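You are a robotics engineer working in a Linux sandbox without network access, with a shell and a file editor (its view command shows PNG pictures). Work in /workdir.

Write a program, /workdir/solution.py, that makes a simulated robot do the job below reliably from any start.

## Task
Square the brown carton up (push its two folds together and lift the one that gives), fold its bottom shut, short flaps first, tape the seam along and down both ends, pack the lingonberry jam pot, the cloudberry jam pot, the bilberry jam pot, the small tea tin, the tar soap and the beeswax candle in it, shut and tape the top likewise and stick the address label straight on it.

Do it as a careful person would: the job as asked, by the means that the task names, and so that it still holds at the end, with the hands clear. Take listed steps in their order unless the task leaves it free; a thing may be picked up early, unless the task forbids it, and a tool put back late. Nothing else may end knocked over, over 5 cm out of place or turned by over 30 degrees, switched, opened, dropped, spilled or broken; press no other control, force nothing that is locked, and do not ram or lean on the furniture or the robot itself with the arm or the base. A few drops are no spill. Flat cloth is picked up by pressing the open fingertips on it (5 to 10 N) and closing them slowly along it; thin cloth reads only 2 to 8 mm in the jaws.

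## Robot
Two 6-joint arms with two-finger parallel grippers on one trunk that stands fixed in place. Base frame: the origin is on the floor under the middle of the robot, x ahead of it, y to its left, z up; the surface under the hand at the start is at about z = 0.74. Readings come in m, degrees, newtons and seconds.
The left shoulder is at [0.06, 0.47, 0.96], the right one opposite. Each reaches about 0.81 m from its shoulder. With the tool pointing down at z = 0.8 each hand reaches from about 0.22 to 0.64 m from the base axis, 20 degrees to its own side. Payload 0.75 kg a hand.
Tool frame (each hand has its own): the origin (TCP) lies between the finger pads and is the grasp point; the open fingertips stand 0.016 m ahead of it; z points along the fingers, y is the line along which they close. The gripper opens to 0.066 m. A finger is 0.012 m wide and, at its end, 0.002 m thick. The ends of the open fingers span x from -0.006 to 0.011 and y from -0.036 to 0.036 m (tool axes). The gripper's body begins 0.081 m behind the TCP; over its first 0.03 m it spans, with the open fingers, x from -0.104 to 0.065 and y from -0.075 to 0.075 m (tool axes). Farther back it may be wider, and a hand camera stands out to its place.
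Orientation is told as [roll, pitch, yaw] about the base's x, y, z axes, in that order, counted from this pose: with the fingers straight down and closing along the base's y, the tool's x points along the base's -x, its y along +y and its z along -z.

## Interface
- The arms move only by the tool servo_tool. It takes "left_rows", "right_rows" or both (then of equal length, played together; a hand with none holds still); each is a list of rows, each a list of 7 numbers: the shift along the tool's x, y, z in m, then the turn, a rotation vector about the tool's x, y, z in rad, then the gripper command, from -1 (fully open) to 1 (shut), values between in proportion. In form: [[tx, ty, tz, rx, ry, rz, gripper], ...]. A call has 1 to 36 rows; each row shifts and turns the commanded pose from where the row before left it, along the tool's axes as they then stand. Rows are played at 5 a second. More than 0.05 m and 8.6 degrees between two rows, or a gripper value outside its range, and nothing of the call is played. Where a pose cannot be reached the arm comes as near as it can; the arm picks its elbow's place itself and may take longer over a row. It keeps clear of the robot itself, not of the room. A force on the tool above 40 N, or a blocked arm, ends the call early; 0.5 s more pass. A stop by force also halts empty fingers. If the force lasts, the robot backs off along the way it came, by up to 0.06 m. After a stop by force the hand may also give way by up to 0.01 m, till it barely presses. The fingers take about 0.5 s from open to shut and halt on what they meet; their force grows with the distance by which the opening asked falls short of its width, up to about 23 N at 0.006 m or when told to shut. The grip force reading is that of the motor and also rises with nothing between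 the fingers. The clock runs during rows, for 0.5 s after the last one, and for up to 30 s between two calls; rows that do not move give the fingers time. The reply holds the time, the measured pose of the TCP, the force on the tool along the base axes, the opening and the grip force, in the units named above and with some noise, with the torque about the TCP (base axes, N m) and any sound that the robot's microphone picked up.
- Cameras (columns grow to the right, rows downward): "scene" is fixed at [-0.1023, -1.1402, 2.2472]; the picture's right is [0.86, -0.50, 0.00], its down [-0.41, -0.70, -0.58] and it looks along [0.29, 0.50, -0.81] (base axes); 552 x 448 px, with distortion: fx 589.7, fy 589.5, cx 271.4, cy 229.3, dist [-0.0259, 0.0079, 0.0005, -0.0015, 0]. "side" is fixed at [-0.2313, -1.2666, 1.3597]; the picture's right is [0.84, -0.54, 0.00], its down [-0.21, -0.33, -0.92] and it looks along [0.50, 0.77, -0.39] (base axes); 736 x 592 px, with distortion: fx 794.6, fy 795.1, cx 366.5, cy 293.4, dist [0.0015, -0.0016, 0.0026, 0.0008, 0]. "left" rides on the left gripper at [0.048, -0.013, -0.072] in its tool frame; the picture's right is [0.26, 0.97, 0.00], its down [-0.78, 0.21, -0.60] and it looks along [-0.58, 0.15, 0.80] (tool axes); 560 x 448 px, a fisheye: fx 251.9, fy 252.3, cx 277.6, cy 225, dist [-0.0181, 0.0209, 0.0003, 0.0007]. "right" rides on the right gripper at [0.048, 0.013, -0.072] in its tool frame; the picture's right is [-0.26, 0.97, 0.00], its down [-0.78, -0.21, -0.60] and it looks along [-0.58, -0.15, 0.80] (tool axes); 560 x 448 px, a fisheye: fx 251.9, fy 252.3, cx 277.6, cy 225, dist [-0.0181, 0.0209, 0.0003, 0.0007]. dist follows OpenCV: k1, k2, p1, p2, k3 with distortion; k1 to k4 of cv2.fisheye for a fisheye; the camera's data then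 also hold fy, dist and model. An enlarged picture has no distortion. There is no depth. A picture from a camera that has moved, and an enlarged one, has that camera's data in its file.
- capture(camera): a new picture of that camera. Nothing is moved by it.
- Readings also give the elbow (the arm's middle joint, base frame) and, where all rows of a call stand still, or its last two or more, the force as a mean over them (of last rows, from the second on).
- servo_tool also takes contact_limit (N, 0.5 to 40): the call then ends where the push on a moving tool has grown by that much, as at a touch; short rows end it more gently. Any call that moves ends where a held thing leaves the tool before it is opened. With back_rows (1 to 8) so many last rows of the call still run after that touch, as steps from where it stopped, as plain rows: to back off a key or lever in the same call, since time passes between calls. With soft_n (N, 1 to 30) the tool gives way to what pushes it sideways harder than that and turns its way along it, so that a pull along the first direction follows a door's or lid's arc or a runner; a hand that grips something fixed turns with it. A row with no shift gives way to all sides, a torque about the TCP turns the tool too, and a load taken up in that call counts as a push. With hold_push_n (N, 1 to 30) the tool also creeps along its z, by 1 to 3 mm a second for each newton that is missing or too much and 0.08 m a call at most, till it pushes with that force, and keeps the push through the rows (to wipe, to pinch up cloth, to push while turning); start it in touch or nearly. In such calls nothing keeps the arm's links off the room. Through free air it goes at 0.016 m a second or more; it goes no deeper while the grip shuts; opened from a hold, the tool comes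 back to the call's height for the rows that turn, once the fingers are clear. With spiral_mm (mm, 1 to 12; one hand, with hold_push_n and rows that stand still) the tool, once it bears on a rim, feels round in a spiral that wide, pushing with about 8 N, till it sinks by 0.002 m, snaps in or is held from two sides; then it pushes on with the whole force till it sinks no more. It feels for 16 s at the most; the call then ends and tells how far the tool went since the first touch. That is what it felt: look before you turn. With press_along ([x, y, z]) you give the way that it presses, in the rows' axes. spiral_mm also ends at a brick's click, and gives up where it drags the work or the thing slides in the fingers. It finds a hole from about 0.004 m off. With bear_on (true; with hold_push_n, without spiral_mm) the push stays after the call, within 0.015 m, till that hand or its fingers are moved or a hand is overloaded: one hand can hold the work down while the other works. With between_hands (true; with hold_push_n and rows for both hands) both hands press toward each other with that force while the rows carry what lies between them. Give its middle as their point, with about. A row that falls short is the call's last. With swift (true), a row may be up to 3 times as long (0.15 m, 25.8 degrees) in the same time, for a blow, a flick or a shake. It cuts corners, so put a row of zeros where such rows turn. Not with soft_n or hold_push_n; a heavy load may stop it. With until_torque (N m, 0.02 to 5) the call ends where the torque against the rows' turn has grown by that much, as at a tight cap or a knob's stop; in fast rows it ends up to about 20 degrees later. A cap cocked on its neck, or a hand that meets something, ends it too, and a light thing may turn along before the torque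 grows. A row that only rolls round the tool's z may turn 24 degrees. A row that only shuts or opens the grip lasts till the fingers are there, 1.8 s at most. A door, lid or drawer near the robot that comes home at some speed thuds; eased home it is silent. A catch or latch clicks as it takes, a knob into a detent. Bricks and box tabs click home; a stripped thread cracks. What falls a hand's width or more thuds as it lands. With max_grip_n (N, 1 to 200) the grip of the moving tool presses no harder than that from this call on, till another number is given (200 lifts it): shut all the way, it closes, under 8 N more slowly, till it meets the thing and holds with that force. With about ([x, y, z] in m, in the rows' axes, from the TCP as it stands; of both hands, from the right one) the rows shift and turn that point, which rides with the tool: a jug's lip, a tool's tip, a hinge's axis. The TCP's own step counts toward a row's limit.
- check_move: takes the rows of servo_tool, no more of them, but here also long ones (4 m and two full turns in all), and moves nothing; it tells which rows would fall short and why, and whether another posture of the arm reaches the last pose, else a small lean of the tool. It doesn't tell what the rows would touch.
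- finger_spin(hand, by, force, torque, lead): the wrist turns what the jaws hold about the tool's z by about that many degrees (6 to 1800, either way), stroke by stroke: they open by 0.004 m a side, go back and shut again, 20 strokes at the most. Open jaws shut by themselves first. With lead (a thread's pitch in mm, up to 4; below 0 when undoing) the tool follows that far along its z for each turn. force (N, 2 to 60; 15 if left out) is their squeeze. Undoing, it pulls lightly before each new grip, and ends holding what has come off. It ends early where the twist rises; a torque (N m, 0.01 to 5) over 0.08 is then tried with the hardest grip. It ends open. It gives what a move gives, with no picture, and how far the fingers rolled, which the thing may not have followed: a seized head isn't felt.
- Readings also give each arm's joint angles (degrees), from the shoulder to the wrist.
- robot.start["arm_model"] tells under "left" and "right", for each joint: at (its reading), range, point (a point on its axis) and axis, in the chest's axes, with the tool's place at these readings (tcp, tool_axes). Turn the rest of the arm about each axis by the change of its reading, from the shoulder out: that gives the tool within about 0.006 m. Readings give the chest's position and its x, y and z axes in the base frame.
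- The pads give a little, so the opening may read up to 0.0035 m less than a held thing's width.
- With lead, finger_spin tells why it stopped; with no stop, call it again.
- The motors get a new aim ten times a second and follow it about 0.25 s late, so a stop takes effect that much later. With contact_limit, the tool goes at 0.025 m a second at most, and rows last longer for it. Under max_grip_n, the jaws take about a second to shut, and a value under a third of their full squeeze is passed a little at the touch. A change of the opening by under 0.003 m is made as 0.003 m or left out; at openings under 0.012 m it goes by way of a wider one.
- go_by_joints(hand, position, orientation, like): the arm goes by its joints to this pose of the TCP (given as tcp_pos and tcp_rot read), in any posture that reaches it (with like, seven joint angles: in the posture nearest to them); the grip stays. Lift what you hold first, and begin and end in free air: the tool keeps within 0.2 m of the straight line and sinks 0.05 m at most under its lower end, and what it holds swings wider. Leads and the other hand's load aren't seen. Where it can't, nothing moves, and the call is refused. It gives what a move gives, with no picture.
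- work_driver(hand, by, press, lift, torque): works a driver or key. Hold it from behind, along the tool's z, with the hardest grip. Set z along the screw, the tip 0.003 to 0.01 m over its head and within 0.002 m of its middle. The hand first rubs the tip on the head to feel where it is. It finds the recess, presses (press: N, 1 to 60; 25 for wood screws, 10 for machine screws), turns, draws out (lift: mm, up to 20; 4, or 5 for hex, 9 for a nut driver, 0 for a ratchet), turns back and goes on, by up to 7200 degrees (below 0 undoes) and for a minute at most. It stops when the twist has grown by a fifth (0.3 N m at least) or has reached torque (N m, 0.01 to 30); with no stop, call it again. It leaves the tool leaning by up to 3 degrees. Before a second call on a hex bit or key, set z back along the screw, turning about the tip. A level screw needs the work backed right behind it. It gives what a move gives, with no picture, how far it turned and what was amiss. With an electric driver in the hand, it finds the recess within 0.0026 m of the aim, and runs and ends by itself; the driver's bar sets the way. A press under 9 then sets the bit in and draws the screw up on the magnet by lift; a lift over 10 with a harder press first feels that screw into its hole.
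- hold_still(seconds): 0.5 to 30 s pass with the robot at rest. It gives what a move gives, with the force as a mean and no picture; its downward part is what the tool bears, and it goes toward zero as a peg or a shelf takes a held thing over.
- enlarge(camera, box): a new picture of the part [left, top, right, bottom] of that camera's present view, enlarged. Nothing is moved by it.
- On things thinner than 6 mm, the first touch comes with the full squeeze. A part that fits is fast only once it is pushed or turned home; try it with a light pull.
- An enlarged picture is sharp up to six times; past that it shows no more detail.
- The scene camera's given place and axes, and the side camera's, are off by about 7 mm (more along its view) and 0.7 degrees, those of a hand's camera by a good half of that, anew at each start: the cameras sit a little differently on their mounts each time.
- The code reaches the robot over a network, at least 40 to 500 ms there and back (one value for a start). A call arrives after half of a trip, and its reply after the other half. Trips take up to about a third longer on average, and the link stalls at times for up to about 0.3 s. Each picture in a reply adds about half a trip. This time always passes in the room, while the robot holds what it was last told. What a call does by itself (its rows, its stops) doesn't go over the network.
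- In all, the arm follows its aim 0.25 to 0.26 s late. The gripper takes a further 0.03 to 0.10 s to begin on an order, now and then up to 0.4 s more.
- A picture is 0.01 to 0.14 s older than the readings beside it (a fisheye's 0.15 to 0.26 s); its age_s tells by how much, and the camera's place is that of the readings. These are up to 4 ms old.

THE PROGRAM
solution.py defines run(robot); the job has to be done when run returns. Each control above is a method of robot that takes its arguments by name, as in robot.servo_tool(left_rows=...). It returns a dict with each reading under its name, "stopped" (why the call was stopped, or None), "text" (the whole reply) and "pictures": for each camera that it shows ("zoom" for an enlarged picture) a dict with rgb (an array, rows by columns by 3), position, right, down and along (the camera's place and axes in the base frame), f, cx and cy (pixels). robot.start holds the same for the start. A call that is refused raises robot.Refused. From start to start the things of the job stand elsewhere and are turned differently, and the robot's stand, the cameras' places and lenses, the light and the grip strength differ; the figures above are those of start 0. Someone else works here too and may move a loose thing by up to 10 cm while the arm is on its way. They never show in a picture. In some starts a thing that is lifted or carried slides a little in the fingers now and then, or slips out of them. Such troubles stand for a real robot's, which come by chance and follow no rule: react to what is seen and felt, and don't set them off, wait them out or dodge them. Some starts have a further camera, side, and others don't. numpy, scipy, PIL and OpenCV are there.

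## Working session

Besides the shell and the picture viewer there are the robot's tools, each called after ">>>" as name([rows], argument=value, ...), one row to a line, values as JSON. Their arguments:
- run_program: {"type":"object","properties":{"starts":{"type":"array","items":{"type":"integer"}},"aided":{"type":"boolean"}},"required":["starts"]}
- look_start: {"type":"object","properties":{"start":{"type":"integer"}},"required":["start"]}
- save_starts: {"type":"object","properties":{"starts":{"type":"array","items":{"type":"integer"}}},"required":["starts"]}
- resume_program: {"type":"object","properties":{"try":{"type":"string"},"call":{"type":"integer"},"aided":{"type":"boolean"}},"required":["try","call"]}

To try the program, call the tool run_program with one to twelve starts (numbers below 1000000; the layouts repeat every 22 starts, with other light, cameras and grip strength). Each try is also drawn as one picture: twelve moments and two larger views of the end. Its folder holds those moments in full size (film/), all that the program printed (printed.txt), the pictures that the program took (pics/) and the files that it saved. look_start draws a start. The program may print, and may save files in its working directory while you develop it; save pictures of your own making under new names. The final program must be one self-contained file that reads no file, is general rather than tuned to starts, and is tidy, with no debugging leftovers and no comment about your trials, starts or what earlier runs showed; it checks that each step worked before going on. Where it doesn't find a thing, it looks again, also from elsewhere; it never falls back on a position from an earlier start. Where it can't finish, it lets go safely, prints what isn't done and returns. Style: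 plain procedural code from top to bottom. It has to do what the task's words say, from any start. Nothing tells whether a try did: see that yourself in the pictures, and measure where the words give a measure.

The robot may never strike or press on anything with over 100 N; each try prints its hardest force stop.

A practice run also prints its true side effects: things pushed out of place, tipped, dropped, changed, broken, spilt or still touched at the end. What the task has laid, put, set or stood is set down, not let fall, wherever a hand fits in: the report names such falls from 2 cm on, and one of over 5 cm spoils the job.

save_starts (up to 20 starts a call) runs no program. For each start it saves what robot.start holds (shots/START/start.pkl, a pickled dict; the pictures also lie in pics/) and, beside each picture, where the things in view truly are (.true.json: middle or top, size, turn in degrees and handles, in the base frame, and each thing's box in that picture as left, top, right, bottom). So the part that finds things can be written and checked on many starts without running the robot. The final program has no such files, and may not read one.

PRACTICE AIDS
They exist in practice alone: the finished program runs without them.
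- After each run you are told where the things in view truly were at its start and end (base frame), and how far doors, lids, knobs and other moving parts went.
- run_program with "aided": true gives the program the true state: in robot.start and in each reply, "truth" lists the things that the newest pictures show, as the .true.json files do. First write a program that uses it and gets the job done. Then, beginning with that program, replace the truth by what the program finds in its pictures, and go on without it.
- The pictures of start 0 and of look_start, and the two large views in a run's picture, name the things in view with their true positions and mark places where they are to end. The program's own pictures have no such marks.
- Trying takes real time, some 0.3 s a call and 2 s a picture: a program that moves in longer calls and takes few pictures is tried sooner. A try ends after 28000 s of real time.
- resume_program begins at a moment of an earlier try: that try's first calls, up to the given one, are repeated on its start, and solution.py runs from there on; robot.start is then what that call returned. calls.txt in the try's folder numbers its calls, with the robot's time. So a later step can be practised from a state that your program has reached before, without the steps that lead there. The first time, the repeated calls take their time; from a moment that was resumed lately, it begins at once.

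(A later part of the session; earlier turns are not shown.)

```bash
cd /workdir && cat src/b_zfind.py; cat dev/x.py; cat dev/exp.py
```

```text
# ---------------------------------------------------------------- finding things

DEBUG = False
SURVEY = {  # x, y, azimuth and pitch of the hands for a first look round
    'left': ((0.34, 0.28, 0, 90), (0.42, 0.18, 0, 72), (0.33, 0.04, 0, 90), (0.44, 0.2, -90, 55), (0.4, 0.0, -70, 60)),
    'right': ((0.34, -0.8, 0, 90), (0.42, -0.62, 0, 72), (0.34, -0.5, 0, 90), (0.42, -0.45, -90, 65), (0.45, -0.38, 0, 55),
              (0.42, -0.27, 0, 72), (0.34, -0.17, 0, 90), (0.42, -0.25, 80, 55))}
LANDMARKS = {  # a height on the thing, its colour there, the azimuths to try and the rest of its state
    'carton': (0.005, 'card', range(-150, 30, 5), [1.5]), 'gun': (0.05, 'orange', range(-180, 180, 6), []),
    'label': (0.075, 'white', range(-90, 90, 6), []), 'sheet': (0.005, 'white', range(-20, 21, 4), []),
    'tar soap': (0.026, 'card', range(-90, 90, 12), []), 'beeswax candle': (0.05, 'yellow', [0], [])}


def grid(*axes):
    return np.stack(np.meshgrid(*axes, indexing='ij'), axis=-1).reshape(-1, len(axes)).astype(float)


def state_of(place, *rest):
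    return vec(place[0][0], place[0][1], place[1], *rest)


def place_of(state):
    return vec(state[0], state[1], TABLE), float(state[2])


def spot(views, name, spots):
    """The best rating for a landmark among spots on the table, and its state."""
    height, colour, azimuths, rest = LANDMARKS[name]
    near = sum(pixels(cv2.dilate(view[colour] * view['free'], np.ones((13, 13))), project(view, spots + height * Z)) for view in views)
    if near.max() < 0.8:
        return 0, None
    return best_state(views, name, spots[near >= 0.8], azimuths, rest)


def take_bearings(views):
    """Find the landmarks picture by picture, then let those seen more than once tell the arms' offsets."""
    spots, guesses, paired = grid(np.arange(0.22, 0.86, 0.008), np.arange(-1, 0.5, 0.008), [TABLE]), {}, []
    for name in ('carton', 'gun', 'label', 'beeswax candle'):
        sightings = []
        for view in views:
            rating, state = spot([view], name, spots)
            if DEBUG and rating > 0.2: log('    ', name, view.get('file', '')[-22:], round(rating, 2), state)
            if rating > 0.45:
                state, support = fit([view], {name: state})[name]
                sightings += [(rating * support, state, match(view, name, state, 1.5))] if support > 0.6 else []
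        if sightings:
            guesses[name] = best = max(sightings, key=lambda s: s[0])[1]
            paired += [m for _, state, m in sightings if np.linalg.norm(state[:2] - best[:2]) < 0.07 and abs(state[2] - best[2]) < 20]
    found = fit(views, guesses, paired=paired, learn=True) if guesses else {}
    return {name: state for name, (state, support) in found.items() if support > 0.5}


def map_table(views):
    """Spots on the table, with a margin to its edges."""
    xs, ys = np.arange(0.15, 1, 0.005), np.arange(-1.15, 0.6, 0.005)
    spots = grid(xs, ys, [TABLE])
    seen, red = (sum(pixels(view[k] * view['free'], project(view, spots)) for view in views) for k in ('free', 'table'))
    mask = cv2.morphologyEx((red > 0.45 * seen + 0.1).astype(np.uint8).reshape(len(xs), -1), cv2.MORPH_OPEN, np.ones((7, 7)))
    parts = cv2.findContours(mask, cv2.RETR_EXTERNAL, cv2.CHAIN_APPROX_SIMPLE)[0]
    if not parts:
        raise GiveUp('the table is not to be seen')
    top = cv2.fillConvexPoly(0 * mask, cv2.convexHull(max(parts, key=cv2.contourArea)), 1)
    return spots[cv2.erode(top, np.ones((13, 13)), borderValue=0).ravel() > 0]


def side_colours(views, place):
    """How much of a can's side is seen in each good's colour."""
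    shares, seen = np.zeros(len(GOODS)), 1
    for view in views:
        way = view['eye'] - vec(place[0], place[1], TABLE)
        heights = [h for h in np.arange(0.006, 0.05, 0.004) if (0.065 - h) * np.linalg.norm(way[:2]) > 0.006 * way[2]]
        if heights:
            side = np.concatenate([arc(vec(place[0], place[1], TABLE + h), 0.021, azimuth(way) - 60, azimuth(way) + 60, 7) for h in heights])
            uv = project(view, side)
            shares += [pixels(view[colour] * view['free'], uv).sum() for _, _, colour in GOODS.values()]
            seen += (pixels(view['free'], uv) * (1 - pixels(view['white'], uv))).sum()
    return dict(zip(GOODS, shares / seen))


def spot_cans(views, names, spots):
    """Where the round goods of these names stand among spots, as far as they are seen."""
    places, peaks = spots * (1, 1, 0), []
    rating = search(views, 'cloudberry jam pot', np.median(places, axis=0), places)
    while rating.max() > 0.3 and len(peaks) < 8:
        peaks.append((places[rating.argmax()], rating.max()))
        rating[np.linalg.norm(places - peaks[-1][0], axis=1) < 0.045] = 0
    scores = np.array([[good * (0.25 + side_colours(views, place)[name]) for place, good in peaks] for name in names]).reshape(len(names), -1)
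    return {names[i]: peaks[j][0] for i, j in zip(*linear_sum_assignment(-scores)) if scores[i, j] > 0.15}


def right_way_round(views, state):
    """The flat carton's state, or its half turn: the slits between the flaps lie 0.15 m from the first fold."""
    def brightness(s):
        (c, az), lows = place_of(s), []
        points = c + 0.006 * Z + grid(np.arange(0.037, 0.056, 0.002), [-0.1, -0.085, -0.07, 0.07, 0.085, 0.1]) @ axes_of(az)
        for view in views:
            uv = project(view, points).reshape(-1, 6, 2)
            lows += list(pixels(view['tint'], uv)[..., 2].min(axis=0)[pixels(view['free'], uv).min(axis=0) > 0.9])
        return np.mean(lows) if lows else 4.4

    return min(state, state + vec(*0.15 * heading(state[2])[:2], 180, 0), key=brightness)


def read_survey(views):
    """Note what the pictures show of all things. Tells which are missing."""
    states = take_bearings(views)
    rating, sheet = spot(views, 'sheet', grid(np.arange(0.5, 0.9, 0.008), np.arange(-0.8, 0.1, 0.008), [TABLE]))
    states.update({'sheet': sheet} if rating > 0.3 else {})
    missing = [name for name in ('carton', 'gun', 'label', 'sheet') if name not in states]
    if missing:
        return missing
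    states['carton'] = right_way_round(views, states['carton'])
    S.update({name: place_of(states[name]) for name in ('carton', 'gun', 'label', 'sheet')}, goods={})
    S['wall angle'], S['table'] = 1.5, map_table(views)
    spots = S['table'][clearance(S['table'], obstacles()) > 0.012]
    rating, state = spot(views, SOAP, spots)
    if rating > 0.3:
        states[SOAP], spots = state, spots[np.linalg.norm(spots[:, :2] - state[:2], axis=1) > 0.04]
    states.update(spot_cans(views, CANS, spots))
    found = fit(views, states, learn=True)
    S.update({name: place_of(found[name][0]) for name in ('carton', 'gun', 'label', 'sheet')})
    S['goods'] = {name: place_of(found[name][0]) for name in GOODS if name in found and found[name][1] > 0.35}
    log('   supports', {name[:6]: round(float(v[1]), 2) for name, v in found.items()})
    return [name for name in GOODS if name not in S['goods']]
OFFS={0:(0,-.035),1:(0,0),2:(-.05,.03),3:(0,0),4:(-.02,.08),5:(-.045,-.04),6:(.0,.13),7:(-.045,-.09),8:(0,0),9:(.03,.1),10:(.03,-.07),11:(0,.15),12:(.05,.15),13:(0,-.1),14:(.01,.1),15:(.02,-.1),16:(.04,.04),17:(-.02,.07),18:(.05,.15),19:(-.01,.02),20:(-.02,.02),21:(-.01,-.03)}
def flat(t): return vec(*t['centre'][:2],TABLE)
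def peek(height): snap(S['box'][0]+height*Z,0.4)
SURVEY_NEW=SURVEY
SURVEY=(('left',0.34,0.28,90),('left',0.42,0.18,72),('left',0.33,0.04,90),('right',0.34,-0.8,90),('right',0.42,-0.62,72),('right',0.34,-0.5,90),('right',0.42,-0.27,72),('right',0.34,-0.17,90))
def survey():
    S.update({'goods':{},'gun':(vec(5,5,0),0),'label':(vec(5,5,0),0),'sheet':(vec(5,5,0),0),'carton':(vec(5,5,0),0),'wall angle':2})
    for h,x,y,pitch in SURVEY:
        travel(h,(vec(x,y,1.05),pointing(0,pitch))); call('capture',camera=h)
    park('left'); park('right'); call('capture',camera='scene')
    T=DEV['T']
    if 'red tape gun' not in T or 'brown carton' not in T:
        for y in (-0.7,-0.55,-0.3,-0.15): snap(vec(0.48,y,0.77),0.25)
    S['goods']={n:(flat(T[n]),T[n]['yaw']) for n in GOODS}
    S['gun']=(flat(T['red tape gun']),T['red tape gun']['yaw']); S['label']=(flat(T['address label']),T['address label']['yaw']+90)
    S['carton']=(flat(T['brown carton']),T['brown carton']['yaw'])
    dx=np.clip(S['label'][0][0]-0.605,-.05,.05); dy=np.clip((S['label'][0][1]+0.02+S['gun'][0][1]+0.66)/2,-.1,.15)
    S['sheet']=(vec(0.7+dx,-0.36+dy,TABLE),0.)
    S['table']=np.array([(x,y,TABLE) for x in np.arange(0.25+dx+0.035,0.72,0.015) for y in np.arange(-0.9+dy,0.29+dy-0.035,0.015)])
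    choose_places(); log('places',S['pop place'],S['box place'],'gun',S['gun'],'carton',S['carton'])
def find_good(hand,name):
    call('capture',camera=hand)
    if name not in DEV['last']: snap(S['goods'][name][0]+0.03*Z,0.15)
    t=DEV['T'][name]; log('  ',name,t['centre'],t['yaw'],'tilt',t.get('tilt'),name in DEV['last']); S['goods'][name]=(flat(t),t['yaw'])
def find_gun():
    call('capture',camera='right')
    if 'red tape gun' not in DEV['last']: snap(S['gun'][0],0.2)
    t=DEV['T']['red tape gun']; S['gun']=(flat(t),t['yaw']); log('   gun',t['centre'],t['yaw'],t['tilt'])
def look_at(hand,target,az,pitch,distance):
    R=pointing(az,pitch); travel(hand,(target-distance*R[:,2],R,OPEN)); return call('capture',camera=hand)
def root():
    L=DEV['last']
    if 'brown carton' in L: return L['brown carton']
    t=L['inside']; return dict(yaw=t['yaw'],centre=np.array(t['top'])+0.042*heading(t['yaw']+90))
def find_carton():
    O,az=S['carton']; m=O+0.075*heading(az)
    travel('right',(vec(m[0]-0.02,m[1],1.03),pointing(0),OPEN)); call('capture',camera='right'); snap(m,0.45,('scene','side'))
    t=root(); S['carton']=(flat(t),t['yaw']); log('   carton',S['carton'][0].round(3),S['carton'][1])
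def find_tube():
    O,az=S['carton']; look_at('right',O+0.08*Z,az+140,45,0.28); snap(O+0.07*Z,0.4,('scene','side'))
    t=DEV['T']['brown carton']; S['carton']=(flat(t),t['yaw']); S['wall angle']=DEV['T']['right wall']['now']
def find_box(height,state):
    c,az=S['box']; P=c+(height-0.01)*Z
    if state in('open','taped'): look_at('left',P,az-90,52,0.26)
    if state!='packing': look_at('right',P,az+90,52,0.26)
    else: call('capture',camera='right')
    if state in('left','held'): call('capture',camera='left')
    if state!='packing': snap(P,0.42,('scene',))
    snap(P,0.4); T=DEV['T']; t=T['brown carton']; k=T['back wall']
    c=(flat(t)+flat(k))/2; az=wrap(t['yaw'],180); S['box']=(c,az); log('   box',state,c.round(3),az)
    side='bottom' if height==HIGH else 'top'; names=dict(zip(('far','near','left','right'),('left','right','front','back') if height==HIGH else ('right','left','front','back')))
    S['flaps']={k:T.get(f'{n} {side} flap',{'now':0})['now'] for k,n in names.items()}; log('   flaps',S['flaps'])
    if abs(t['tilt']-90)>6: raise GiveUp('box tipped')
def true_gun(t):
    from scipy.optimize import least_squares
    c=vec(*t['centre']); h=vec(*t['handles'][0]); R0=tool('right')[1]@GUN_IN_HAND.T
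    def res(v):
        R=spin(v)@R0
        return np.r_[(c+R@vec(-0.094,-0.0175,0)-h)/0.0007,(np.degrees(np.arccos(R[2,2]))-t['tilt'])/0.4,wrap(azimuth(R[:,0])-t['yaw'])/1.0,v/0.3]
    return c,spin(least_squares(res,np.zeros(3)).x)@R0
def true_roller():
    t=DEV['last'].get('red tape gun'); T=DEV['T']
    if not t: return None
    g,R=true_gun(t); b=T['brown carton']; az=wrap(b['yaw'],180); c=(flat(b)+flat(T['back wall']))/2; e,f=axes_of(az); d=g+R@vec(0.1415,-0.0505,0)-c
    return vec(d@e,d@f,d[2]-S['crease']-0.014),np.degrees(np.arctan2(R[:,0]@e,-R[2,0])),t['tilt'],wrap(azimuth(R[:,2])+90-az),c,az
def peek_roller():
    c,az=S['box']; a=roller_place(); snap(c+a[0]*heading(az)+(S['crease']+0.05)*Z,0.36)
    if 'red tape gun' not in DEV['last']: snap(c+a[0]*heading(az)+(S['crease']+0.05)*Z,0.36,('scene',))
    r=true_roller()
    if r: log('   ROLLER true',(r[0]*1000+vec(0,0,12)).round(),'lean %.0f tilt %d yaw %.0f'%r[1:4],'read',(a*1000).round(),'box',r[4].round(3),r[5])
def peek_carton(): snap(S['carton'][0]+0.07*Z,0.4)
def sq():
    for h in (0.007,0.004,0.009):
        ok=pop_open(h); log('GAVE WAY',ok,h); peek_carton()
        if ok: break
        lift_off('right'); lift_off('left'); find_carton()
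    fold_over(); find_tube()
def st(): stand_up(*S['box place']); find_box(HIGH,'open'); S['hand yaw']=0.8*(S['box'][1]-S['box place'][1]); rebox()
def flip():
    find_box(HIGH,'taped'); c,az=S['box']; turn_over(float(np.clip(c[1]-S['gun'][0][1]-0.42,-0.03,0.08))); find_box(LOW,'open')
def rebox(place='box place'): bring_box(*S[place])
def find_label(hand):
    call('capture',camera=hand)
    if 'address label' not in DEV['last']: snap(S['label'][0]+0.07*Z,0.2)
    t=DEV['T']['address label']; S['label']=(flat(t),t['yaw']+90)
def peek_label():
    snap(S['box'][0]+0.13*Z,0.25,('scene','side')); t=DEV['T']['address label']; log('   LABEL',t['centre'],t['yaw'],t['tilt'],t['foot_top_z'],'address label' in DEV['last'])
def splay(): park('left'); splay_long_flaps(LOW); find_box(LOW,'open')
def label_askew(hand):
    call('capture',camera=hand); peek_label(); return wrap(DEV['T']['address label']['yaw']+90-DEV['T']['brown carton']['yaw'],180)
def lab(): find_box(LOW,'taped'); stick_label(); park('left'); park('right'); find_box(LOW,'taped'); peek_label()

def calib():
    S.update({'goods':{},'gun':(vec(5,5,0),0),'label':(vec(5,5,0),0),'sheet':(vec(5,5,0),0),'carton':(vec(5,5,0),0),'wall angle':2})
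    DEV['stage']='survey'
    for h in HANDS:
        for x,y,az,pitch in SURVEY_NEW[h]: travel(h,(vec(x,y,1.05),pointing(az,pitch))); call('capture',camera=h)
        park(h)
    DEV['stage']='calib'; T=DEV['T']; rng=np.random.default_rng(1)
    S['goods']={n:(flat(T[n]),T[n]['yaw']) for n in GOODS}; S['gun']=(flat(T['red tape gun']),T['red tape gun']['yaw']); S['label']=(flat(T['address label']),T['address label']['yaw']+90)
    S['carton']=(flat(T['brown carton']),T['brown carton']['yaw']); S['sheet']=(vec(0.63,S['label'][0][1]-.32,TABLE),0.)
    m=S['carton'][0]+0.075*heading(S['carton'][1])
    for h in HANDS:
        n=0
        while n<32:
            target=m+rng.normal(0,.04,3)*(1,1,0)+(rng.uniform(0,.3) if h=='left' else rng.uniform(-.1,.2))*Y
            R=pointing(rng.uniform(-180,180),rng.uniform(20,90),rng.choice([0,0,90,-90,180])); pose=(target-rng.uniform(.2,.36)*R[:,2],R)
            reach,qs=postures(h,*pose); q=qs[rng.integers(2)]
            if ease(reach,q)<8 or pose[0][2]<.88 or room_for(pose,obstacles())<.05 or abs(q[0])>80 or (h=='right' and pose[0][1]>0.05) or pose[0][0]<.25: continue
            if min(room_for(pose_of(h,joints(h)+s*(q-joints(h))),obstacles()) for s in np.linspace(.1,.9,9))<.04: continue
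            if swing_to(h,pose,q): go(h,pose,rest=2); call('capture',camera=h); n+=1
        park(h)
```

```bash
cd /workdir && cat src/c_goods.py
```

```text
# ---------------------------------------------------------------- handling the goods

GOODS = {  # height, width in the fingers and colour
    'lingonberry jam pot': (0.063, 0.048, 'red'), 'cloudberry jam pot': (0.063, 0.048, 'orange'),
    'bilberry jam pot': (0.063, 0.048, 'purple'), 'small tea tin': (0.068, 0.05, 'green'),
    'tar soap': (0.026, 0.044, 'card'), 'beeswax candle': (0.058, 0.042, 'yellow')}
SOAP = 'tar soap'
CANS = [name for name in GOODS if name != SOAP]


def hand_outline(opening):
    """Points on the hand, in the tool's axes."""
    points = []
    for z, x0, x1, y in ((0.016, -0.005, 0.009, 0.003), (-0.005, -0.011, 0.015, 0.012), (-0.026, -0.018, 0.022, 0.021),
                         (-0.047, -0.025, 0.028, 0.029)):
        points += [(x, s * (y + opening / 2), z) for x in (x0, x1) for s in (-1, 1)]
    points += [(x, y, z) for x in (-0.035, 0.027) for y in np.linspace(-0.075, 0.075, 5) for z in (-0.068, -0.1)]
    for x, z in ((0.065, -0.066), (0.065, -0.088), (-0.064, -0.113), (-0.102, -0.096), (-0.112, -0.13)):
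        points += [(x, y, z) for y in (-0.023, 0.023)]
    points += [(x, y, z) for x, y in ((0.032, 0), (-0.032, 0), (0, 0.032), (0, -0.032)) for z in (-0.13, -0.17, -0.21)]
    return np.array(points)


HAND_OUTLINE = {OPEN: hand_outline(0.066), SHUT: hand_outline(0)}


def block(centre, az, length, width, rounding, height):
    """An upright block: half its length and width, grown by rounding."""
    return vec(centre[0], centre[1], az, length, width, rounding, TABLE + height)


def good_block(name):
    centre, az = S['goods'][name]
    height, width, _ = GOODS[name]
    return block(centre, az, 0.033, 0.022, 0, height) if name == SOAP else block(centre, 0, 0, 0, width / 2, height)


def fixtures():
    """The gun, the label on its feeder, the robot's stand and the leaning sheet."""
    (gun, gun_az), (label, label_az), (sheet, sheet_az) = S['gun'], S['label'], S['sheet']
    blocks = [block(gun + 0.033 * heading(gun_az), 0, 0, 0, 0.056, 0.058), block(gun, gun_az, 0.155, 0.04, 0, 0.05),
              block(label + 0.026 * heading(label_az), label_az, 0.06, 0.06, 0, 0.076),
              block(label, label_az, 0.057, 0.038, 0, 0.076), block(vec(-0.13, 0), 0, 0.3, 0.7, 0, 0.093)]
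    return blocks + [block(sheet + (0.2 + 0.5 * h) * heading(sheet_az), sheet_az, 0.2, 0.22, 0, h + 0.04)
                     for h in np.arange(0, 0.3, 0.04)]


def obstacles(but=None):
    """All that stands on the table; the carton comes last."""
    blocks = fixtures() + [good_block(name) for name in S['goods'] if name != but]
    if 'box' in S:
        return blocks + [block(*S['box'], LONG + 0.005, SHORT + 0.005, 0, S['crease'] + FLAP)]
    (O, az), angle = S['carton'], math.radians(S['wall angle'])
    return blocks + [block(O + 0.075 * math.cos(angle) * heading(az), az, 0.107 + 0.075 * abs(math.cos(angle)), 0.123, 0, 0.009 + 0.15 * math.sin(angle))]


def clearance(points, blocks):
    """How far each point is from the nearest block."""
    B = np.array(blocks)
    d = points[:, None, :2] - B[:, :2]
    cos, sin = np.cos(np.radians(B[:, 2])), np.sin(np.radians(B[:, 2]))
    u, v = np.abs(d[..., 0] * cos + d[..., 1] * sin) - B[:, 3], np.abs(d[..., 1] * cos - d[..., 0] * sin) - B[:, 4]
    flat = np.hypot(np.maximum(u, 0), np.maximum(v, 0)) + np.minimum(np.maximum(u, v), 0) - B[:, 5]
    return np.maximum(flat, points[:, None, 2] - B[:, 6]).min(axis=1)


def room_for(pose, blocks):
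    return clearance(HAND_OUTLINE[SHUT if SHUT in pose[2:] else OPEN] @ pose[1].T + pose[0], blocks).min()


def grasps(hand, name, centre, az, tilt, depth, slack=0):
    """The ways to hold a good that stands at a place, best first. The jaws may be askew on the soap by slack."""
    blocks, found = obstacles(but=name), []
    turns = [(a, 0) for a in range(-180, 180, 15)]
    if name == SOAP and az is not None:
        turns = [(az + half + askew, askew) for half in (0, 180) for askew in range(-slack, slack + 1, 8)]
    for a, askew in turns:
        pose = (centre + (GOODS[name][0] - depth) * Z, pointing(a, 90 - tilt))
        easy = min(max(ease(reach, q) for q in qs) for reach, qs in (postures(hand, *raised(pose, h)) for h in (0, 0.07)))
        room = room_for(pose, blocks) if easy > 2 else 0
        if room > 0.007:
            found.append((min(room, 0.035) + 0.0005 * (min(easy, 25) - abs(askew)), pose))
    return sorted(found, key=lambda g: -g[0])


def carry_path(name, first, last):
    """The lowest clear way from one grasp to another."""
    blocks = obstacles(but=name)
    for height in (0.04, 0.07, 0.125, 0.23):
        path = [raised(first, height), *between(raised(first, height), raised(last, height), 24)]
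        feet = np.array([p * vec(1, 1, 0) + (TABLE + height - 0.005) * Z for p, R in path[1:-1]])
        if clearance(feet, blocks).min() > 0.045 and min(room_for(pose, blocks) for pose in path[3:-3]) > 0.02:
            break
    return [first, path[0], path[12], path[-1], last]


def plan_shift(name, spots, usable=lambda centre, az: True):
    """A hand and a path that take a good to the first of the spots that will do."""
    centre, az = S['goods'][name]
    depths = {tilt: 0.003 + tilt / 9000 if name == SOAP else 0.012 + tilt / 9000 for tilt in (0, 15, 30, 45, 60)}
    picks = {(h, t): grasps(h, name, centre, az, t, depths[t], 24)[:4] for t in depths for h in HANDS}
    for spot in spots:
        plans = []
        for (hand, tilt), options in picks.items():
            puts = grasps(hand, name, spot, None, tilt, depths[tilt]) if options else []
            plans += [(min(a[0], b[0]) + 0.2 * max(a[0], b[0]) - 0.0003 * tilt - 0.001 * steps_for(a[1], b[1], 1, 20), hand, a[1], b[1])
                      for a in options for b in puts]
        for _, hand, first, last in sorted(plans, key=lambda plan: -plan[0])[:25]:
            if usable(spot, azimuth(last[1][:, 1]) - 90):
                path = carry_path(name, first, last)
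                if best_posture(hand, [hover(first), *path, hover(last)])[0] > 1:
                    return hand, path
    return None


def hover(grasp, distance=0.17):
    """The pose from which the hand comes down to a grasp."""
    p, R = grasp[:2]
    return p + distance * unit(Z - R[:, 2]), R, OPEN


def park(hand):
    """Take a hand out of the other one's way."""
    pose = (SHOULDER[hand] + vec(0.3, -0.15 if hand == 'left' else 0.0, 0.1), STRAIGHT_DOWN, OPEN)
    if np.linalg.norm(tool(hand)[0] - pose[0]) > 0.03:
        travel(hand, pose)


def pick_up(hand, name, path):
    """Look at a good from close by and grip it. Tells whether it is in the hand."""
    park('left' if hand == 'right' else 'right')
    before, before_az = S['goods'][name]
    p, R = path[0]
    travel(hand, hover(path[0]), *path)
    go(hand, hover(path[0], 0.09))
    find_good(hand, name)
    centre, az = S['goods'].get(name, (None, None))
    if centre is None or np.linalg.norm(centre - before) > 0.03 or (name == SOAP and abs(wrap(az - before_az, 180)) > 20):
        lift_off(hand)
        return False
    pose = (p + centre - before, turn(Z, wrap(az - before_az, 180) if name == SOAP else 0) @ R)
    go(hand, hover(pose, 0.04))
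    trim(hand)
    if go(hand, pose, speed=0.08) and tool(hand)[0][2] < pose[0][2] + 0.009:
        set_grip(hand, SHUT, rest=5)
        if holding(hand, name):
            return True
        set_grip(hand, OPEN)
    lift_off(hand)
    return False


def back_off(hand, name):
    """Draw the open hand back from a good and see where that stands."""
    pose = S['aim'][hand]
    go(hand, hover(pose, 0.09))
    find_good(hand, name)
    go(hand, hover(pose))


def holding(hand, name):
    return abs(gap(hand) - GOODS[name][1]) < 0.007


def lift_good(hand, name, pose):
    """Lift a gripped good. A rising hand falls well short, so it is asked for more."""
    S['bias'][hand][2] += 0.012
    if not go(hand, pose, speed=0.1) or not holding(hand, name):
        return False
    trim(hand, gain=0.4)
    return True


def shift_good(name, spots, usable=lambda centre, az: True):
    """Try to set a good down at another spot on the table."""
    plan = plan_shift(name, spots, usable)
    if plan is None:
        raise GiveUp(f'no way to move the {name}')
    hand, path = plan
    if not pick_up(hand, name, path):
        return
    put = path[-1]
    if lift_good(hand, name, path[1]) and go(hand, *path[2:-1], raised(put, 0.02), speed=0.13) and holding(hand, name):
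        trim(hand)
        go(hand, put, speed=0.05)
        S['goods'][name] = (put[0] * vec(1, 1, 0) + TABLE * Z, azimuth(put[1][:, 1]) - 90)
    set_grip(hand, OPEN, rest=3)
    back_off(hand, name)


def free_spots(name, keep_out=()):
    """The places on the table where a good could stand with room for the fingers."""
    spots = S['table']
    spots = spots[clearance(spots, obstacles(but=name)) > 0.052]
    return spots[clearance(spots, keep_out) > 0.028] if len(keep_out) else spots


def work_area():
    """What the hands and the carton sweep over till the box is packed."""
    (O, az), (P, pop_az), (W, box_az) = S['carton'], S['pop place'], S['box place']
    start, goal, askew = O + 0.075 * heading(az), P + 0.075 * heading(pop_az), wrap(az - pop_az)
    margin = np.interp(abs(askew), [7, 30], [0.01, 0.04])
    zones = [block(start + s * (goal - start), az, 0.19, 0.13, 0, 1) for s in np.linspace(0.2, 1, 5)]
    zones += [block(goal, pop_az + s * askew, 0.18, 0.123, margin, 1) for s in np.linspace(0, 1, 6)]
    return zones + [block(P + 0.055 * heading(pop_az), pop_az, 0.325, 0.1, 0, 1),
                    block(P - 0.2 * heading(pop_az + 90), pop_az, 0.1, 0.2, 0, 1),
                    block(W - 0.05 * heading(box_az + 90), box_az, 0.095, 0.34, 0, 1),
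                    block(W - 0.07 * heading(box_az + 90), box_az, LONG + 0.05, SHORT + 0.12, 0, 1)]


def clear_work_area():
    for _ in range(14):
        zones = work_area()
        blocking = [name for name, (centre, _) in S['goods'].items() if clearance(centre[None], zones)[0] < 0.018]
        if not blocking:
            return
        for name in sorted(blocking, key=lambda n: -S['goods'][n][0][1]):
            spots = free_spots(name, zones + [block(*obstacles()[-1][:2][None], S['carton'][1], 0.182, 0.123, 0.07, 1)])
            room = np.minimum(clearance(spots, obstacles(but=name)), 0.08)
            out_of_reach = np.linalg.norm((spots - SHOULDER['right'])[:, :2], axis=1) > 0.58
            order = np.argsort(0.4 * np.linalg.norm(spots - S['goods'][name][0], axis=1) - 4 * room + 0.3 * out_of_reach)
            spots = spots[np.r_[order[:3], order[3::8]]]
            if plan_shift(name, spots):
                shift_good(name, spots)
                break
        else:
            break
    raise GiveUp('the goods could not be moved out of the way')


# ---------------------------------------------------------------- packing

SLOTS = dict(zip(GOODS, ((1, -1), (-1, -1), (1, 1), (-1, 1), (0, 1), (0, -1))))  # along and across the box


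def packing_hold(name):
    """The lean that lifts the hand's camera bracket over the flaps, and how deep the fingers reach down the good."""
    return (28, -0.004) if name == SOAP else (12, 0.003)


def plan_packing(name, centre, az):
    """The right hand's path that takes a good into its slot. The hand rolls to reach into the corners."""
    c, box_az = S['box']
    e, f = axes_of(box_az)
    (along, across), (tilt, depth) = SLOTS[name], packing_hold(name)
    hold = GOODS[name][0] - depth
    level = pointing(box_az + 90 * across, 90 - tilt)
    R = turn(f, -20 * along) @ level
    slot = c + 0.048 * along * e + 0.034 * across * f + (0.022 + 0.94 * hold if along else 0.013 + hold) * Z
    entry = slot * vec(1, 1, 0) - 0.008 * across * f - 0.008 * along * e + (TABLE + LOW + FLAP + 0.025 + hold) * Z
    for _, first in grasps('right', name, centre, az, tilt, depth)[:8]:
        top = hover(first, (entry[2] - first[0][2]) * 0.98)[:2]
        a0 = azimuth(first[1][:, 1]) - 90
        for swing in sorted(wrap(box_az + 90 * across - a0) + vec(0, -360, 360), key=abs)[:2]:
            way = [(top[0] + s * (entry - top[0]), pointing(a0 + s * swing, 90 - tilt)) for s in (0.25, 0.5, 0.75, 1)]
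            path = [first, raised(first, 0.03), top, *way, (entry, R), (entry * vec(1, 1, 0) + (slot[2] + 0.03) * Z, R), (slot, R)]
            if best_posture('right', path)[0] > 1:
                return path
    return None


def pack_good(name, path):
    if not pick_up('right', name, path):
        return
    if lift_good('right', name, path[1]) and go('right', *path[2:-2], speed=0.15) and holding('right', name):
        trim('right', free=Z)
        go('right', path[-2], speed=0.1)
        trim('right')
        go('right', path[-1], speed=0.05)
        set_grip('right', grip_for(GOODS[name][1] + 0.01), rest=3)
        peek(LOW)
        go('right', path[-2], raised(path[-3], 0.02), speed=0.1)
        del S['goods'][name]
    set_grip('right', OPEN, rest=0)


def pack():
    for name in GOODS:
        for _ in range(6):
            if name not in S['goods']:
                break
            path = plan_packing(name, *S['goods'][name])
            if path:
                pack_good(name, path)
                find_box(LOW, 'packing')
                continue
            spots = free_spots(name, [block(*S['box'], LONG + 0.05, SHORT + 0.08, 0, 1)])
            spots = spots[np.argsort(np.linalg.norm(spots[:, :2] - vec(0.36, -0.01), axis=1))[:40]]
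            shift_good(name, spots, lambda centre, az: plan_packing(name, centre, az) is not None)
        else:
            raise GiveUp(f'the {name} is not packed')


def choose_places():
    """Where the carton is popped open and where the box stands: in both arms' reach and clear of what must stay."""
    edge, gun_y = S['table'][:, 0].min() - 0.035, S['gun'][0][1]
    fixed, y = fixtures(), max(-0.18, gun_y + 0.4)
    far_edge = np.array([(0.123, s, TABLE) for s in np.arange(-0.27, 0.23, 0.02)])
    for x in np.arange(np.clip(S['carton'][0][0], edge + 0.12, 0.42), 0.305, -0.005):
        if clearance(far_edge + vec(x, y, 0), fixed).min() > 0.025:
            break
    S['pop place'] = (vec(x, y, TABLE), -87.0)
    for x in np.arange(max(0.37, edge + 0.112), edge + 0.11, -0.01):
        if clearance(vec(x + 0.14, -0.125, TABLE)[None], fixed)[0] > 0.05:
            break
    S['box place'] = (vec(x, -0.115, TABLE), -5.0)
    S['packing place'] = (vec(max(0.37, x), -0.25, TABLE), -2.0)
```

```bash
cd /workdir && cat src/d_carton.py
```

```text
# ---------------------------------------------------------------- squaring the carton up

LONG, SHORT, FLAP = 0.107, 0.0765, 0.075  # half length, half width, a flap's depth
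GYRATION = 0.115  # the flat carton's mean radius, for its friction on the table
HIGH, LOW = 0.172, 0.099  # the upper creases over the table: standing on open flaps, standing on its bottom


def tip_at(point, R, grip=OPEN):
    return point - 0.016 * R[:, 2], R, grip


def tip(hand):
    p, R = tool(hand)
    return p + 0.016 * R[:, 2]


def lift_off(hand, by=0.1):
    shift(hand, by * Z)


def feel(hand, pose, direction, first, last):
    """Step from a pose along a direction till the hand lags. Tells how far to aim for a bare touch."""
    lags = []
    for distance in np.arange(first, last, 0.004):
        if not go(hand, (pose[0] + distance * direction, *pose[1:]), speed=0.05):
            return (tool(hand)[0] - pose[0]) @ direction
        lags.append((S['aim'][hand][0] - tool(hand)[0]) @ direction)
        if lags[-1] > lags[0] + 0.004:
            break
    return distance - lags[-1] + lags[0]


def touch_down(hand, pose):
    """Lower the fingertips till something stops them. Tells how far above the pose that is."""
    go(hand, raised(pose, 0.027))
    trim(hand)
    return -feel(hand, pose, -Z, -0.012, 0.017)


def edge_pushes():
    """Straight pushes with both open fingertips on an edge of the flat carton: their start, way and end, and the
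    shift and turn that they give it, all in the carton's own axes."""
    for side, (depth, half) in zip((0, 90, 180, 270), 2 * [(0.187, 0.123), (0.128, 0.182)]):
        for offset in np.linspace(0.06 - half, half - 0.06, 5):
            for skew in (-20, -10, 0, 10, 20):
                way, across = axes_of(side + 180 + skew)
                start = depth * heading(side) + offset * heading(side + 90) - (0.016 + 0.0007 * abs(skew)) * way
                middle, az = 0 * Z, 0.0
                for length in np.arange(0.02, 0.29, 0.005):
                    for point in (start + length * way + 0.036 * s * across for s in (-1, 1)):
                        out, along = axes_of(side + az)
                        into, arm = max(0, depth - (point - middle) @ out), (point - middle) @ along
                        middle = middle - out * into * GYRATION ** 2 / (GYRATION ** 2 + arm ** 2)
                        az += math.degrees(into * arm / (GYRATION ** 2 + arm ** 2))
                    if abs((start + length * way - middle) @ along) > half - 0.04:
                        break
                    yield start, side + 180 + skew, start + length * way, middle, az


def flat_outline(middle, az):
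    ring = [(s, t) for s in np.linspace(-1, 1, 13) for t in np.linspace(-1, 1, 9) if max(abs(s), abs(t)) == 1]
    return middle + np.array(ring) * (0.182, 0.123) @ np.array(axes_of(az))


def misplacement(middle, az):
    P, pop_az = S['pop place']
    d = middle - 0.075 * heading(az) - P
    return math.sqrt(2.5 * d[0] ** 2 + d[1] ** 2 + (0.0035 * wrap(az - pop_az)) ** 2)


def best_push():
    """The hand's path for the push that brings the flat carton nearest to where it is popped open."""
    O, az = S['carton']
    middle, T, blocks = O + 0.075 * heading(az), turn(Z, az), obstacles()[:-1]
    least = min(0.012, clearance(flat_outline(middle, az), blocks).min() - 0.002)
    rated = [(misplacement(middle + T @ by, az + swing) + 0.05 * np.linalg.norm(end - start), start, way, end, by, swing)
             for start, way, end, by, swing in edge_pushes()]
    for cost, start, way, end, by, swing in sorted(rated, key=lambda push: push[0]):
        if cost > misplacement(middle, az):
            return None
        if min(clearance(flat_outline(middle + s * T @ by, az + s * swing), blocks).min() for s in (0.5, 1)) < least:
            continue
        for pitch, flip in ((90, 0), (90, 180), (75, 0), (75, 180), (62, 0), (62, 180)):
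            R = pointing(az + way + flip, pitch)
            path = [tip_at(middle + T @ point, R) for point in (start + 0.1 * Z, start, end)]
            swept = path + between(path[1], path[2], 6)
            if min(room_for(pose, blocks) for pose in swept) > 0.012 and best_posture('right', path)[0] > 1:
                return path, (middle + T @ by - 0.075 * heading(az + swing), az + swing)
    return None


def place_carton():
    """Push the flat carton to where both hands reach its folds."""
    for _ in range(10):
        find_carton()
        O, az = S['carton']
        miss = misplacement(O + 0.075 * heading(az), az)
        push = best_push() if miss > 0.024 else None
        if push is None:
            break
        (above, first, last), S['carton'] = push
        travel('right', above, first, last)
        level = touch_down('right', first) + 0.004
        level = level if level > -0.007 else 0.005  # beyond the table's edge there is nothing to feel
        go('right', raised(first, level + 0.015), raised(first, level), speed=0.08)
        for _ in range(2):
            if go('right', raised(last, level), speed=0.07):
                trim('right')
        go('right', (last[0] + 0.015 * unit(first[0] - last[0]) + 0.02 * Z, last[1]), raised(last, 0.12))
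    if miss > 0.05:
        raise GiveUp('the carton could not be brought within reach')


def pop_open(height):
    """Push the two folds together and lift the right one till the carton gives. Tells whether it did.

    It gives only where the fingertips' corners meet the folds near their creases."""
    O, az = S['carton']
    ex, R = heading(az), pointing(az + 180, 77)
    stop, start = tip_at(O - 0.122 * ex, pointing(az, 55, 90), SHUT), tip_at(O + 0.277 * ex, R, 0.5)
    travel('left', raised(stop, 0.1), stop, tip_at(O - 0.13 * ex, pointing(az, 44)))
    go('left', raised(stop, touch_down('left', stop) - 0.007))
    travel('right', raised(start, 0.1), start, *[fold_pose(O, az, angle, 0) for angle in (20, 90, 135)])
    level = touch_down('right', start) + height
    go('right', raised(start, level + 0.02), raised(start, level), speed=0.05)

    def toward(length, rise):
        foot = O + ((tip('left') - O) @ ex) * ex + ((tip('left') - O) @ heading(az + 90) * 0.5) * heading(az + 90)
        return tip_at(foot + level * Z + length * sloping(ex, rise), R, 0.5)

    def span():
        return np.linalg.norm(tip('right') - tip('left'))

    go('right', toward(0.337, 0), speed=0.05)
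    flat, gave = span(), False
    for length, rise in ((0.337, 11), (0.327, 12), (0.318, 12), (0.31, 12)) if flat > 0.352 else ():
        if not go('right', toward(length, rise), speed=0.05, rest=3):
            break
        gave = span() < flat - 0.004
        if gave:
            go('right', toward(0.312, 17), speed=0.04, rest=8)
            break
    S['carton'], S['wall angle'] = (O + ((tip('left') - O) @ ex + 0.108) * ex, az), 11
    go('right', toward(0.35, 9), toward(0.39, 6), speed=0.05)
    shift('left', 0.03 * Z - 0.02 * ex)
    return gave


def fold_pose(O, az, angle, squeeze):
    """The right fingers' sides on the free fold, with the side walls at an angle to the table."""
    ex = heading(az)
    R = pointing(az + 180, 90 + np.interp(angle, [12, 50, 70, 90, 125, 150], [-13, 4, 15, 38, 38, 25]))
    touch = vec(-0.009, 0, 0) - np.interp(angle, [55, 85], [0.02, 0]) * vec(0.32, 0, 1)
    return O + 0.106 * ex + 0.005 * Z + (0.15 - squeeze) * sloping(ex, angle) - R @ touch, R, OPEN


def fold_over():
    """Fold the walls well past square, so that they spring back to it."""
    O, az = S['carton']
    ex = heading(az)
    stop = tip_at(O - 0.116 * ex, pointing(az, 44))
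    go('left', raised(stop, 0.03))
    go('left', raised(stop, touch_down('left', stop) - 0.006))
    first = max(17, S['wall angle'] + 3)
    start = fold_pose(O, az, first, 0)
    go('right', (start[0] + 0.03 * ex + 0.01 * Z, *start[1:]))
    trim('right')
    feel('right', start, -ex, -0.012, 0.04)
    O = O + ((tool('right')[0] - start[0]) @ ex - 0.002) * ex
    stop = tip('left')
    for angle in [a for a in (24, 32, 42, 52, 62, 72, 82) if a > first + 3]:
        trim('right', gain=0.7)
        O, stop = O + ((tip('left') - stop) @ ex) * ex, tip('left')
        go('right', fold_pose(O, az, angle - 4, 0), fold_pose(O, az, angle, 0), speed=0.06)
        peek_carton()
    S['carton'], S['wall angle'], S['bias']['right'] = (O, az), 90, S['bias']['right'] * 0.3
    go('right', fold_pose(O, az, 90, 0.01), fold_pose(O, az, 94, 0.016), speed=0.06)
    shift('left', 0.05 * Z - 0.03 * ex, 0.13 * Z - 0.09 * ex, 0.18 * Z - 0.16 * ex)
    S['bias']['right'] = np.zeros(6)
    go('right', *[fold_pose(O, az, a, 0.014) for a in range(95, 121, 5)],
       *[fold_pose(O, az, a, 0.01) for a in (125, 130, 135, 138)], speed=0.06, rest=25)
    peek_carton()
    go('right', *[fold_pose(O, az, a, 0.002) for a in range(135, 80, -10)], speed=0.07, rest=0)
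    shift('right', 0.02 * (Z + ex), 0.08 * (Z + ex))


def stand_up(c, box_az):
    """Pinch the upper wall of the lying tube through its bottom end and stand the tube bottom up."""
    O, az = S['carton']
    ex, ey = axes_of(az)
    pinch = (O + 0.153 * sloping(ex, S['wall angle']) + 0.007 * Z - 0.052 * ey, pointing(az + 90, 13, 90))
    before = (pinch[0] - 0.105 * ey + 0.006 * Z, pointing(az + 90, 15, 90), OPEN)
    put = (c - SHORT * heading(box_az + 90) + (HIGH + 0.003) * Z, pointing(box_az))
    carry = [raised(pinch, 0.11), (put[0] + vec(0.05, -0.05, 0.1), pointing(az + 90, 90, 90)), raised(put, 0.04)]
    travel('right', raised(before, 0.08), before, pinch, *carry, put)
    go('right', before)
    trim('right')
    go('right', pinch, speed=0.08)
    go('right', (*raised(pinch, 0.012), SHUT), speed=0.02, rest=3)
    held = go('right', *carry, speed=0.1, rate=30)
    if held:
        trim('right', free=Z)
        go('right', raised(put, -0.004), speed=0.04)
    set_grip('right', -0.2)
    lift_off('right', 0.14)
    S['box'], S['crease'] = (c, box_az), HIGH


# ---------------------------------------------------------------- shutting the flaps

LOWER_TIP, UPPER_TIP, UNDER_TIP = vec(0.002, 0.036, 0.016), vec(0.002, -0.035, 0.016), vec(-0.004, 0, 0.016)


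def on_flap(crease, inward, angle, r):
    """The point r from the crease on the outside of a flap that is folded in by angle."""
    return crease + r * sloping(inward, 90 - angle) + 0.002 * np.sin(np.radians(angle)) * sloping(inward, 180 - angle)


def far_flap_pose(crease, inward, angle, lift):
    """The lower finger draws the far short flap toward the robot."""
    R = pointing(azimuth(-inward), np.interp(angle, [60, 105], [36, 64]), 90)
    point = on_flap(crease, inward, angle, np.interp(angle, [25, 55], [FLAP, 0.058]))
    return point - np.interp(angle, [15, 50], [0.018, 0]) * sloping(inward, 13) + lift * Z - R @ LOWER_TIP, R, OPEN


def near_flap_pose(crease, inward, angle, lift):
    """The lower finger's back lies on the near short flap's edge."""
    pitch = np.interp(angle, [45, 75, 100], [13, 30, 42])
    R = turn(inward, np.interp(angle, [30, 70], [0, 16])) @ pointing(azimuth(inward), pitch, 90)
    over = 0.032 * sloping(inward, 22 - pitch)
    return on_flap(crease, inward, angle, FLAP) + over + lift * Z - R @ LOWER_TIP, R, OPEN


def short_flaps_pose(height, along, up, pitch):
    """The lower finger's back keeps the near short flap down while the upper fingertip presses the far one."""
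    c, az = S['box']
    e, f = axes_of(az)
    R = turn(e, 16) @ pointing(az, pitch, 90)
    return c + along * e + 0.005 * f + (height - 0.004 + up) * Z - R @ UPPER_TIP, R, OPEN


def long_flap_pose(crease, inward, angle, lift, over, yaw=0):
    """The shut fingers lie on a long flap's edge and reach over it."""
    d, pitch = turn(Z, yaw) @ inward, np.interp(angle, [55, 90], [5, 26])
    R = pointing(azimuth(d), pitch, 180)
    over = over / (d @ inward) * sloping(d, 18 - pitch)
    return on_flap(crease, inward, angle, FLAP) + over + lift * Z - R @ UNDER_TIP, R, SHUT


def lid_pose(height, along, over, lift):
    """The left fingertips press the shut flaps, over beyond the seam."""
    c, az = S['box']
    R = pointing(az - 80, np.interp(lift, [0, 0.04], [25, 21]), 180)
    return c + along * heading(az) + over * heading(az - 80) + (height + lift) * Z - R @ UNDER_TIP, R, SHUT


def hold_lid(height, along, over):
    go('left', lid_pose(height, along, over, -0.008), speed=0.05, rest=0)
    press_down('left', 16, 0 * Z, rest=7, bear_on=True)


def move_hold(height, along, over):
    let_up('left')
    go('left', lid_pose(height, along, over, 0.04), lid_pose(height, along, over, 0.012))
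    hold_lid(height, along, over)


def splay_long_flaps(height):
    """Bend the long flaps a little outward, so that the short ones pass between them."""
    c, az = S['box']
    R = pointing(az + 90)
    for side in (1, -1):
        out = side * heading(az + 90)
        path = [tip_at(c + across * out + (height + up) * Z, R, SHUT) for across, up in (
            (0.03, 0.14), (0.03, 0.055), (SHORT + 0.012, 0.055), (0.03, 0.055), (0.03, 0.14))]
        if side > 0:
            travel('right', *path)
        go('right', path[1])
        trim('right')
        go('right', path[2], speed=0.05, rest=5)
        go('right', path[3], rest=0)
    go('right', path[4])


def short_crease(height, end):
    c, az = S['box']
    e, f = axes_of(az)
    return c + end * LONG * e + 0.012 * f + (height - 0.004) * Z, -end * e


def crease_short_flap(height, end):
    """Fold a short flap right in, so that it springs back only half way."""
    steps = [(0, 0.06), (0, 0.015)] + [(a, np.interp(a, [30, 60], [-0.013, -0.007])) for a in range(0, 101, 10)]
    steps += [(80, 0.005), (60, 0.02), (55, 0.12)]
    path = [(far_flap_pose if end > 0 else near_flap_pose)(*short_crease(height, end), *step) for step in steps]
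    travel('right', *path)
    go('right', path[1])
    go('right', *path[2:-3], speed=0.04)
    go('right', *path[-3:], speed=0.08)


def left_flap_path(height):
    """The left fingers fold their long flap by its edge and let it spring back."""
    c, az = S['box']
    e, f = axes_of(az)
    steps = [(0, 0.06), (0, 0.02)] + [(a, -0.009) for a in (2, 12, 22, 33, 45, 55, 65, 75, 83)] + [(72, 0.02), (58, 0.04), (45, 0.055)]
    return [long_flap_pose(c + SHORT * f + 0.078 * e + height * Z, -f, a, lift, np.interp(a, [2, 22, 33], [0.02, 0.027, 0.025]),
                           np.interp(a, [45, 90], [4, 10])) for a, lift in steps]


def press_left_flap(height):
    """The left fingertips press their flap flat, short of the seam."""
    c, az = S['box']
    e, f = axes_of(az)
    crease, R = c + SHORT * f + 0.072 * e + height * Z, pointing(az - 80, 32, 180)
    path = [(on_flap(crease, -f, a, 0.045) + lift * Z - R @ UNDER_TIP, R, SHUT)
            for a, lift in ((44, 0.07), (44, 0.022), (44, 0), (52, -0.003), (61, -0.005), (70, -0.007), (80, -0.009), (90, -0.012))]
    go('left', *path[:2], speed=0.1)
    trim('left')
    go('left', *path[2:], speed=0.05)


def begin_left_flap(height):
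    """The right hand holds both short flaps down till the left long flap leans over them.

    The left fingers press on that flap's edge all the while, which also keeps the box from sliding."""
    f, long_path = heading(S['box'][1] + 90), left_flap_path(height)
    travel('left', (long_path[0][0] + 0.08 * f, *long_path[0][1:]), *long_path)
    path = [short_flaps_pose(height, *step) for step in (
        (0.036, 0.17, 30), (0.036, 0.12, 30), (0.052, 0.078, 32), (0.062, 0.05, 35), (0.064, 0.03, 42),
        (0.065, 0.012, 50), (0.062, -0.004, 56), (0.058, -0.016, 58))]
    away = [(path[-1][0] + up * Z - aside * f, *path[-1][1:]) for up, aside in ((0.07, 0.008), (0.15, 0.03), (0.22, 0.15))]
    travel('right', *path, *away)
    move(left=long_path[:2], right=path[1:2], speed=0.1)
    trim('left')
    trim('right')
    go('left', long_path[2], speed=0.04)
    go('right', *path[2:], speed=0.04)
    peek(height)
    go('left', *long_path[3:6], speed=0.03, rest=3)
    peek(height)
    go('right', away[0], speed=0.06, rest=0)
    go('right', *away[1:], rest=0)


def fold_long_flaps(height):
    """Fold the left flap the rest of the way, then the right one, and hand both over to the left fingertips."""
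    path = left_flap_path(height)
    go('left', *path[6:11], speed=0.05, rest=3)
    go('left', *path[11:], speed=0.08)
    find_box(height, 'left')
    press_left_flap(height)
    peek(height)
    c, az = S['box']
    e, f = axes_of(az)
    steps = [(0, 0.06), (0, 0.015)] + [(a, -0.007) for a in range(0, 81, 10)] + [(88, -0.002)]
    path = [long_flap_pose(c - SHORT * f + 0.012 * e + height * Z, f, a, lift, 0.025) for a, lift in steps]
    travel('right', (path[0][0] - 0.04 * f, *path[0][1:]), *path)
    go('right', *path[:2])
    trim('right')
    go('right', *path[2:], speed=0.04)
    press_down('right', 7, 0 * Z, rest=6)
    peek(height)
    go('left', *[lid_pose(height, *step) for step in ((0.072, -0.035, 0.045), (-0.065, -0.04, 0.045), (-0.065, 0.02, 0.035), (-0.065, 0.02, 0.015))])
    hold_lid(height, -0.065, 0.02)
    let_up('right')
    shift('right', 0.06 * Z - 0.1 * f)


def shut_flaps(height):
    for _ in range(4):
        flaps = S['flaps']
        if min(flaps['far'], flaps['near']) < 42:
            crease_short_flap(height, 1 if flaps['far'] < 42 else -1)
            find_box(height, 'far')
            continue
        begin_left_flap(height)
        find_box(height, 'left')
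        if S['flaps']['left'] > 21:
            fold_long_flaps(height)
            find_box(height, 'held')
            if min(S['flaps'].values()) > 78:
                return
        let_up('left', 0.1)
        shift('left', 0.04 * Z + 0.08 * heading(S['box'][1] + 90))
        find_box(height, 'open')
    raise GiveUp('the flaps could not be shut')
```

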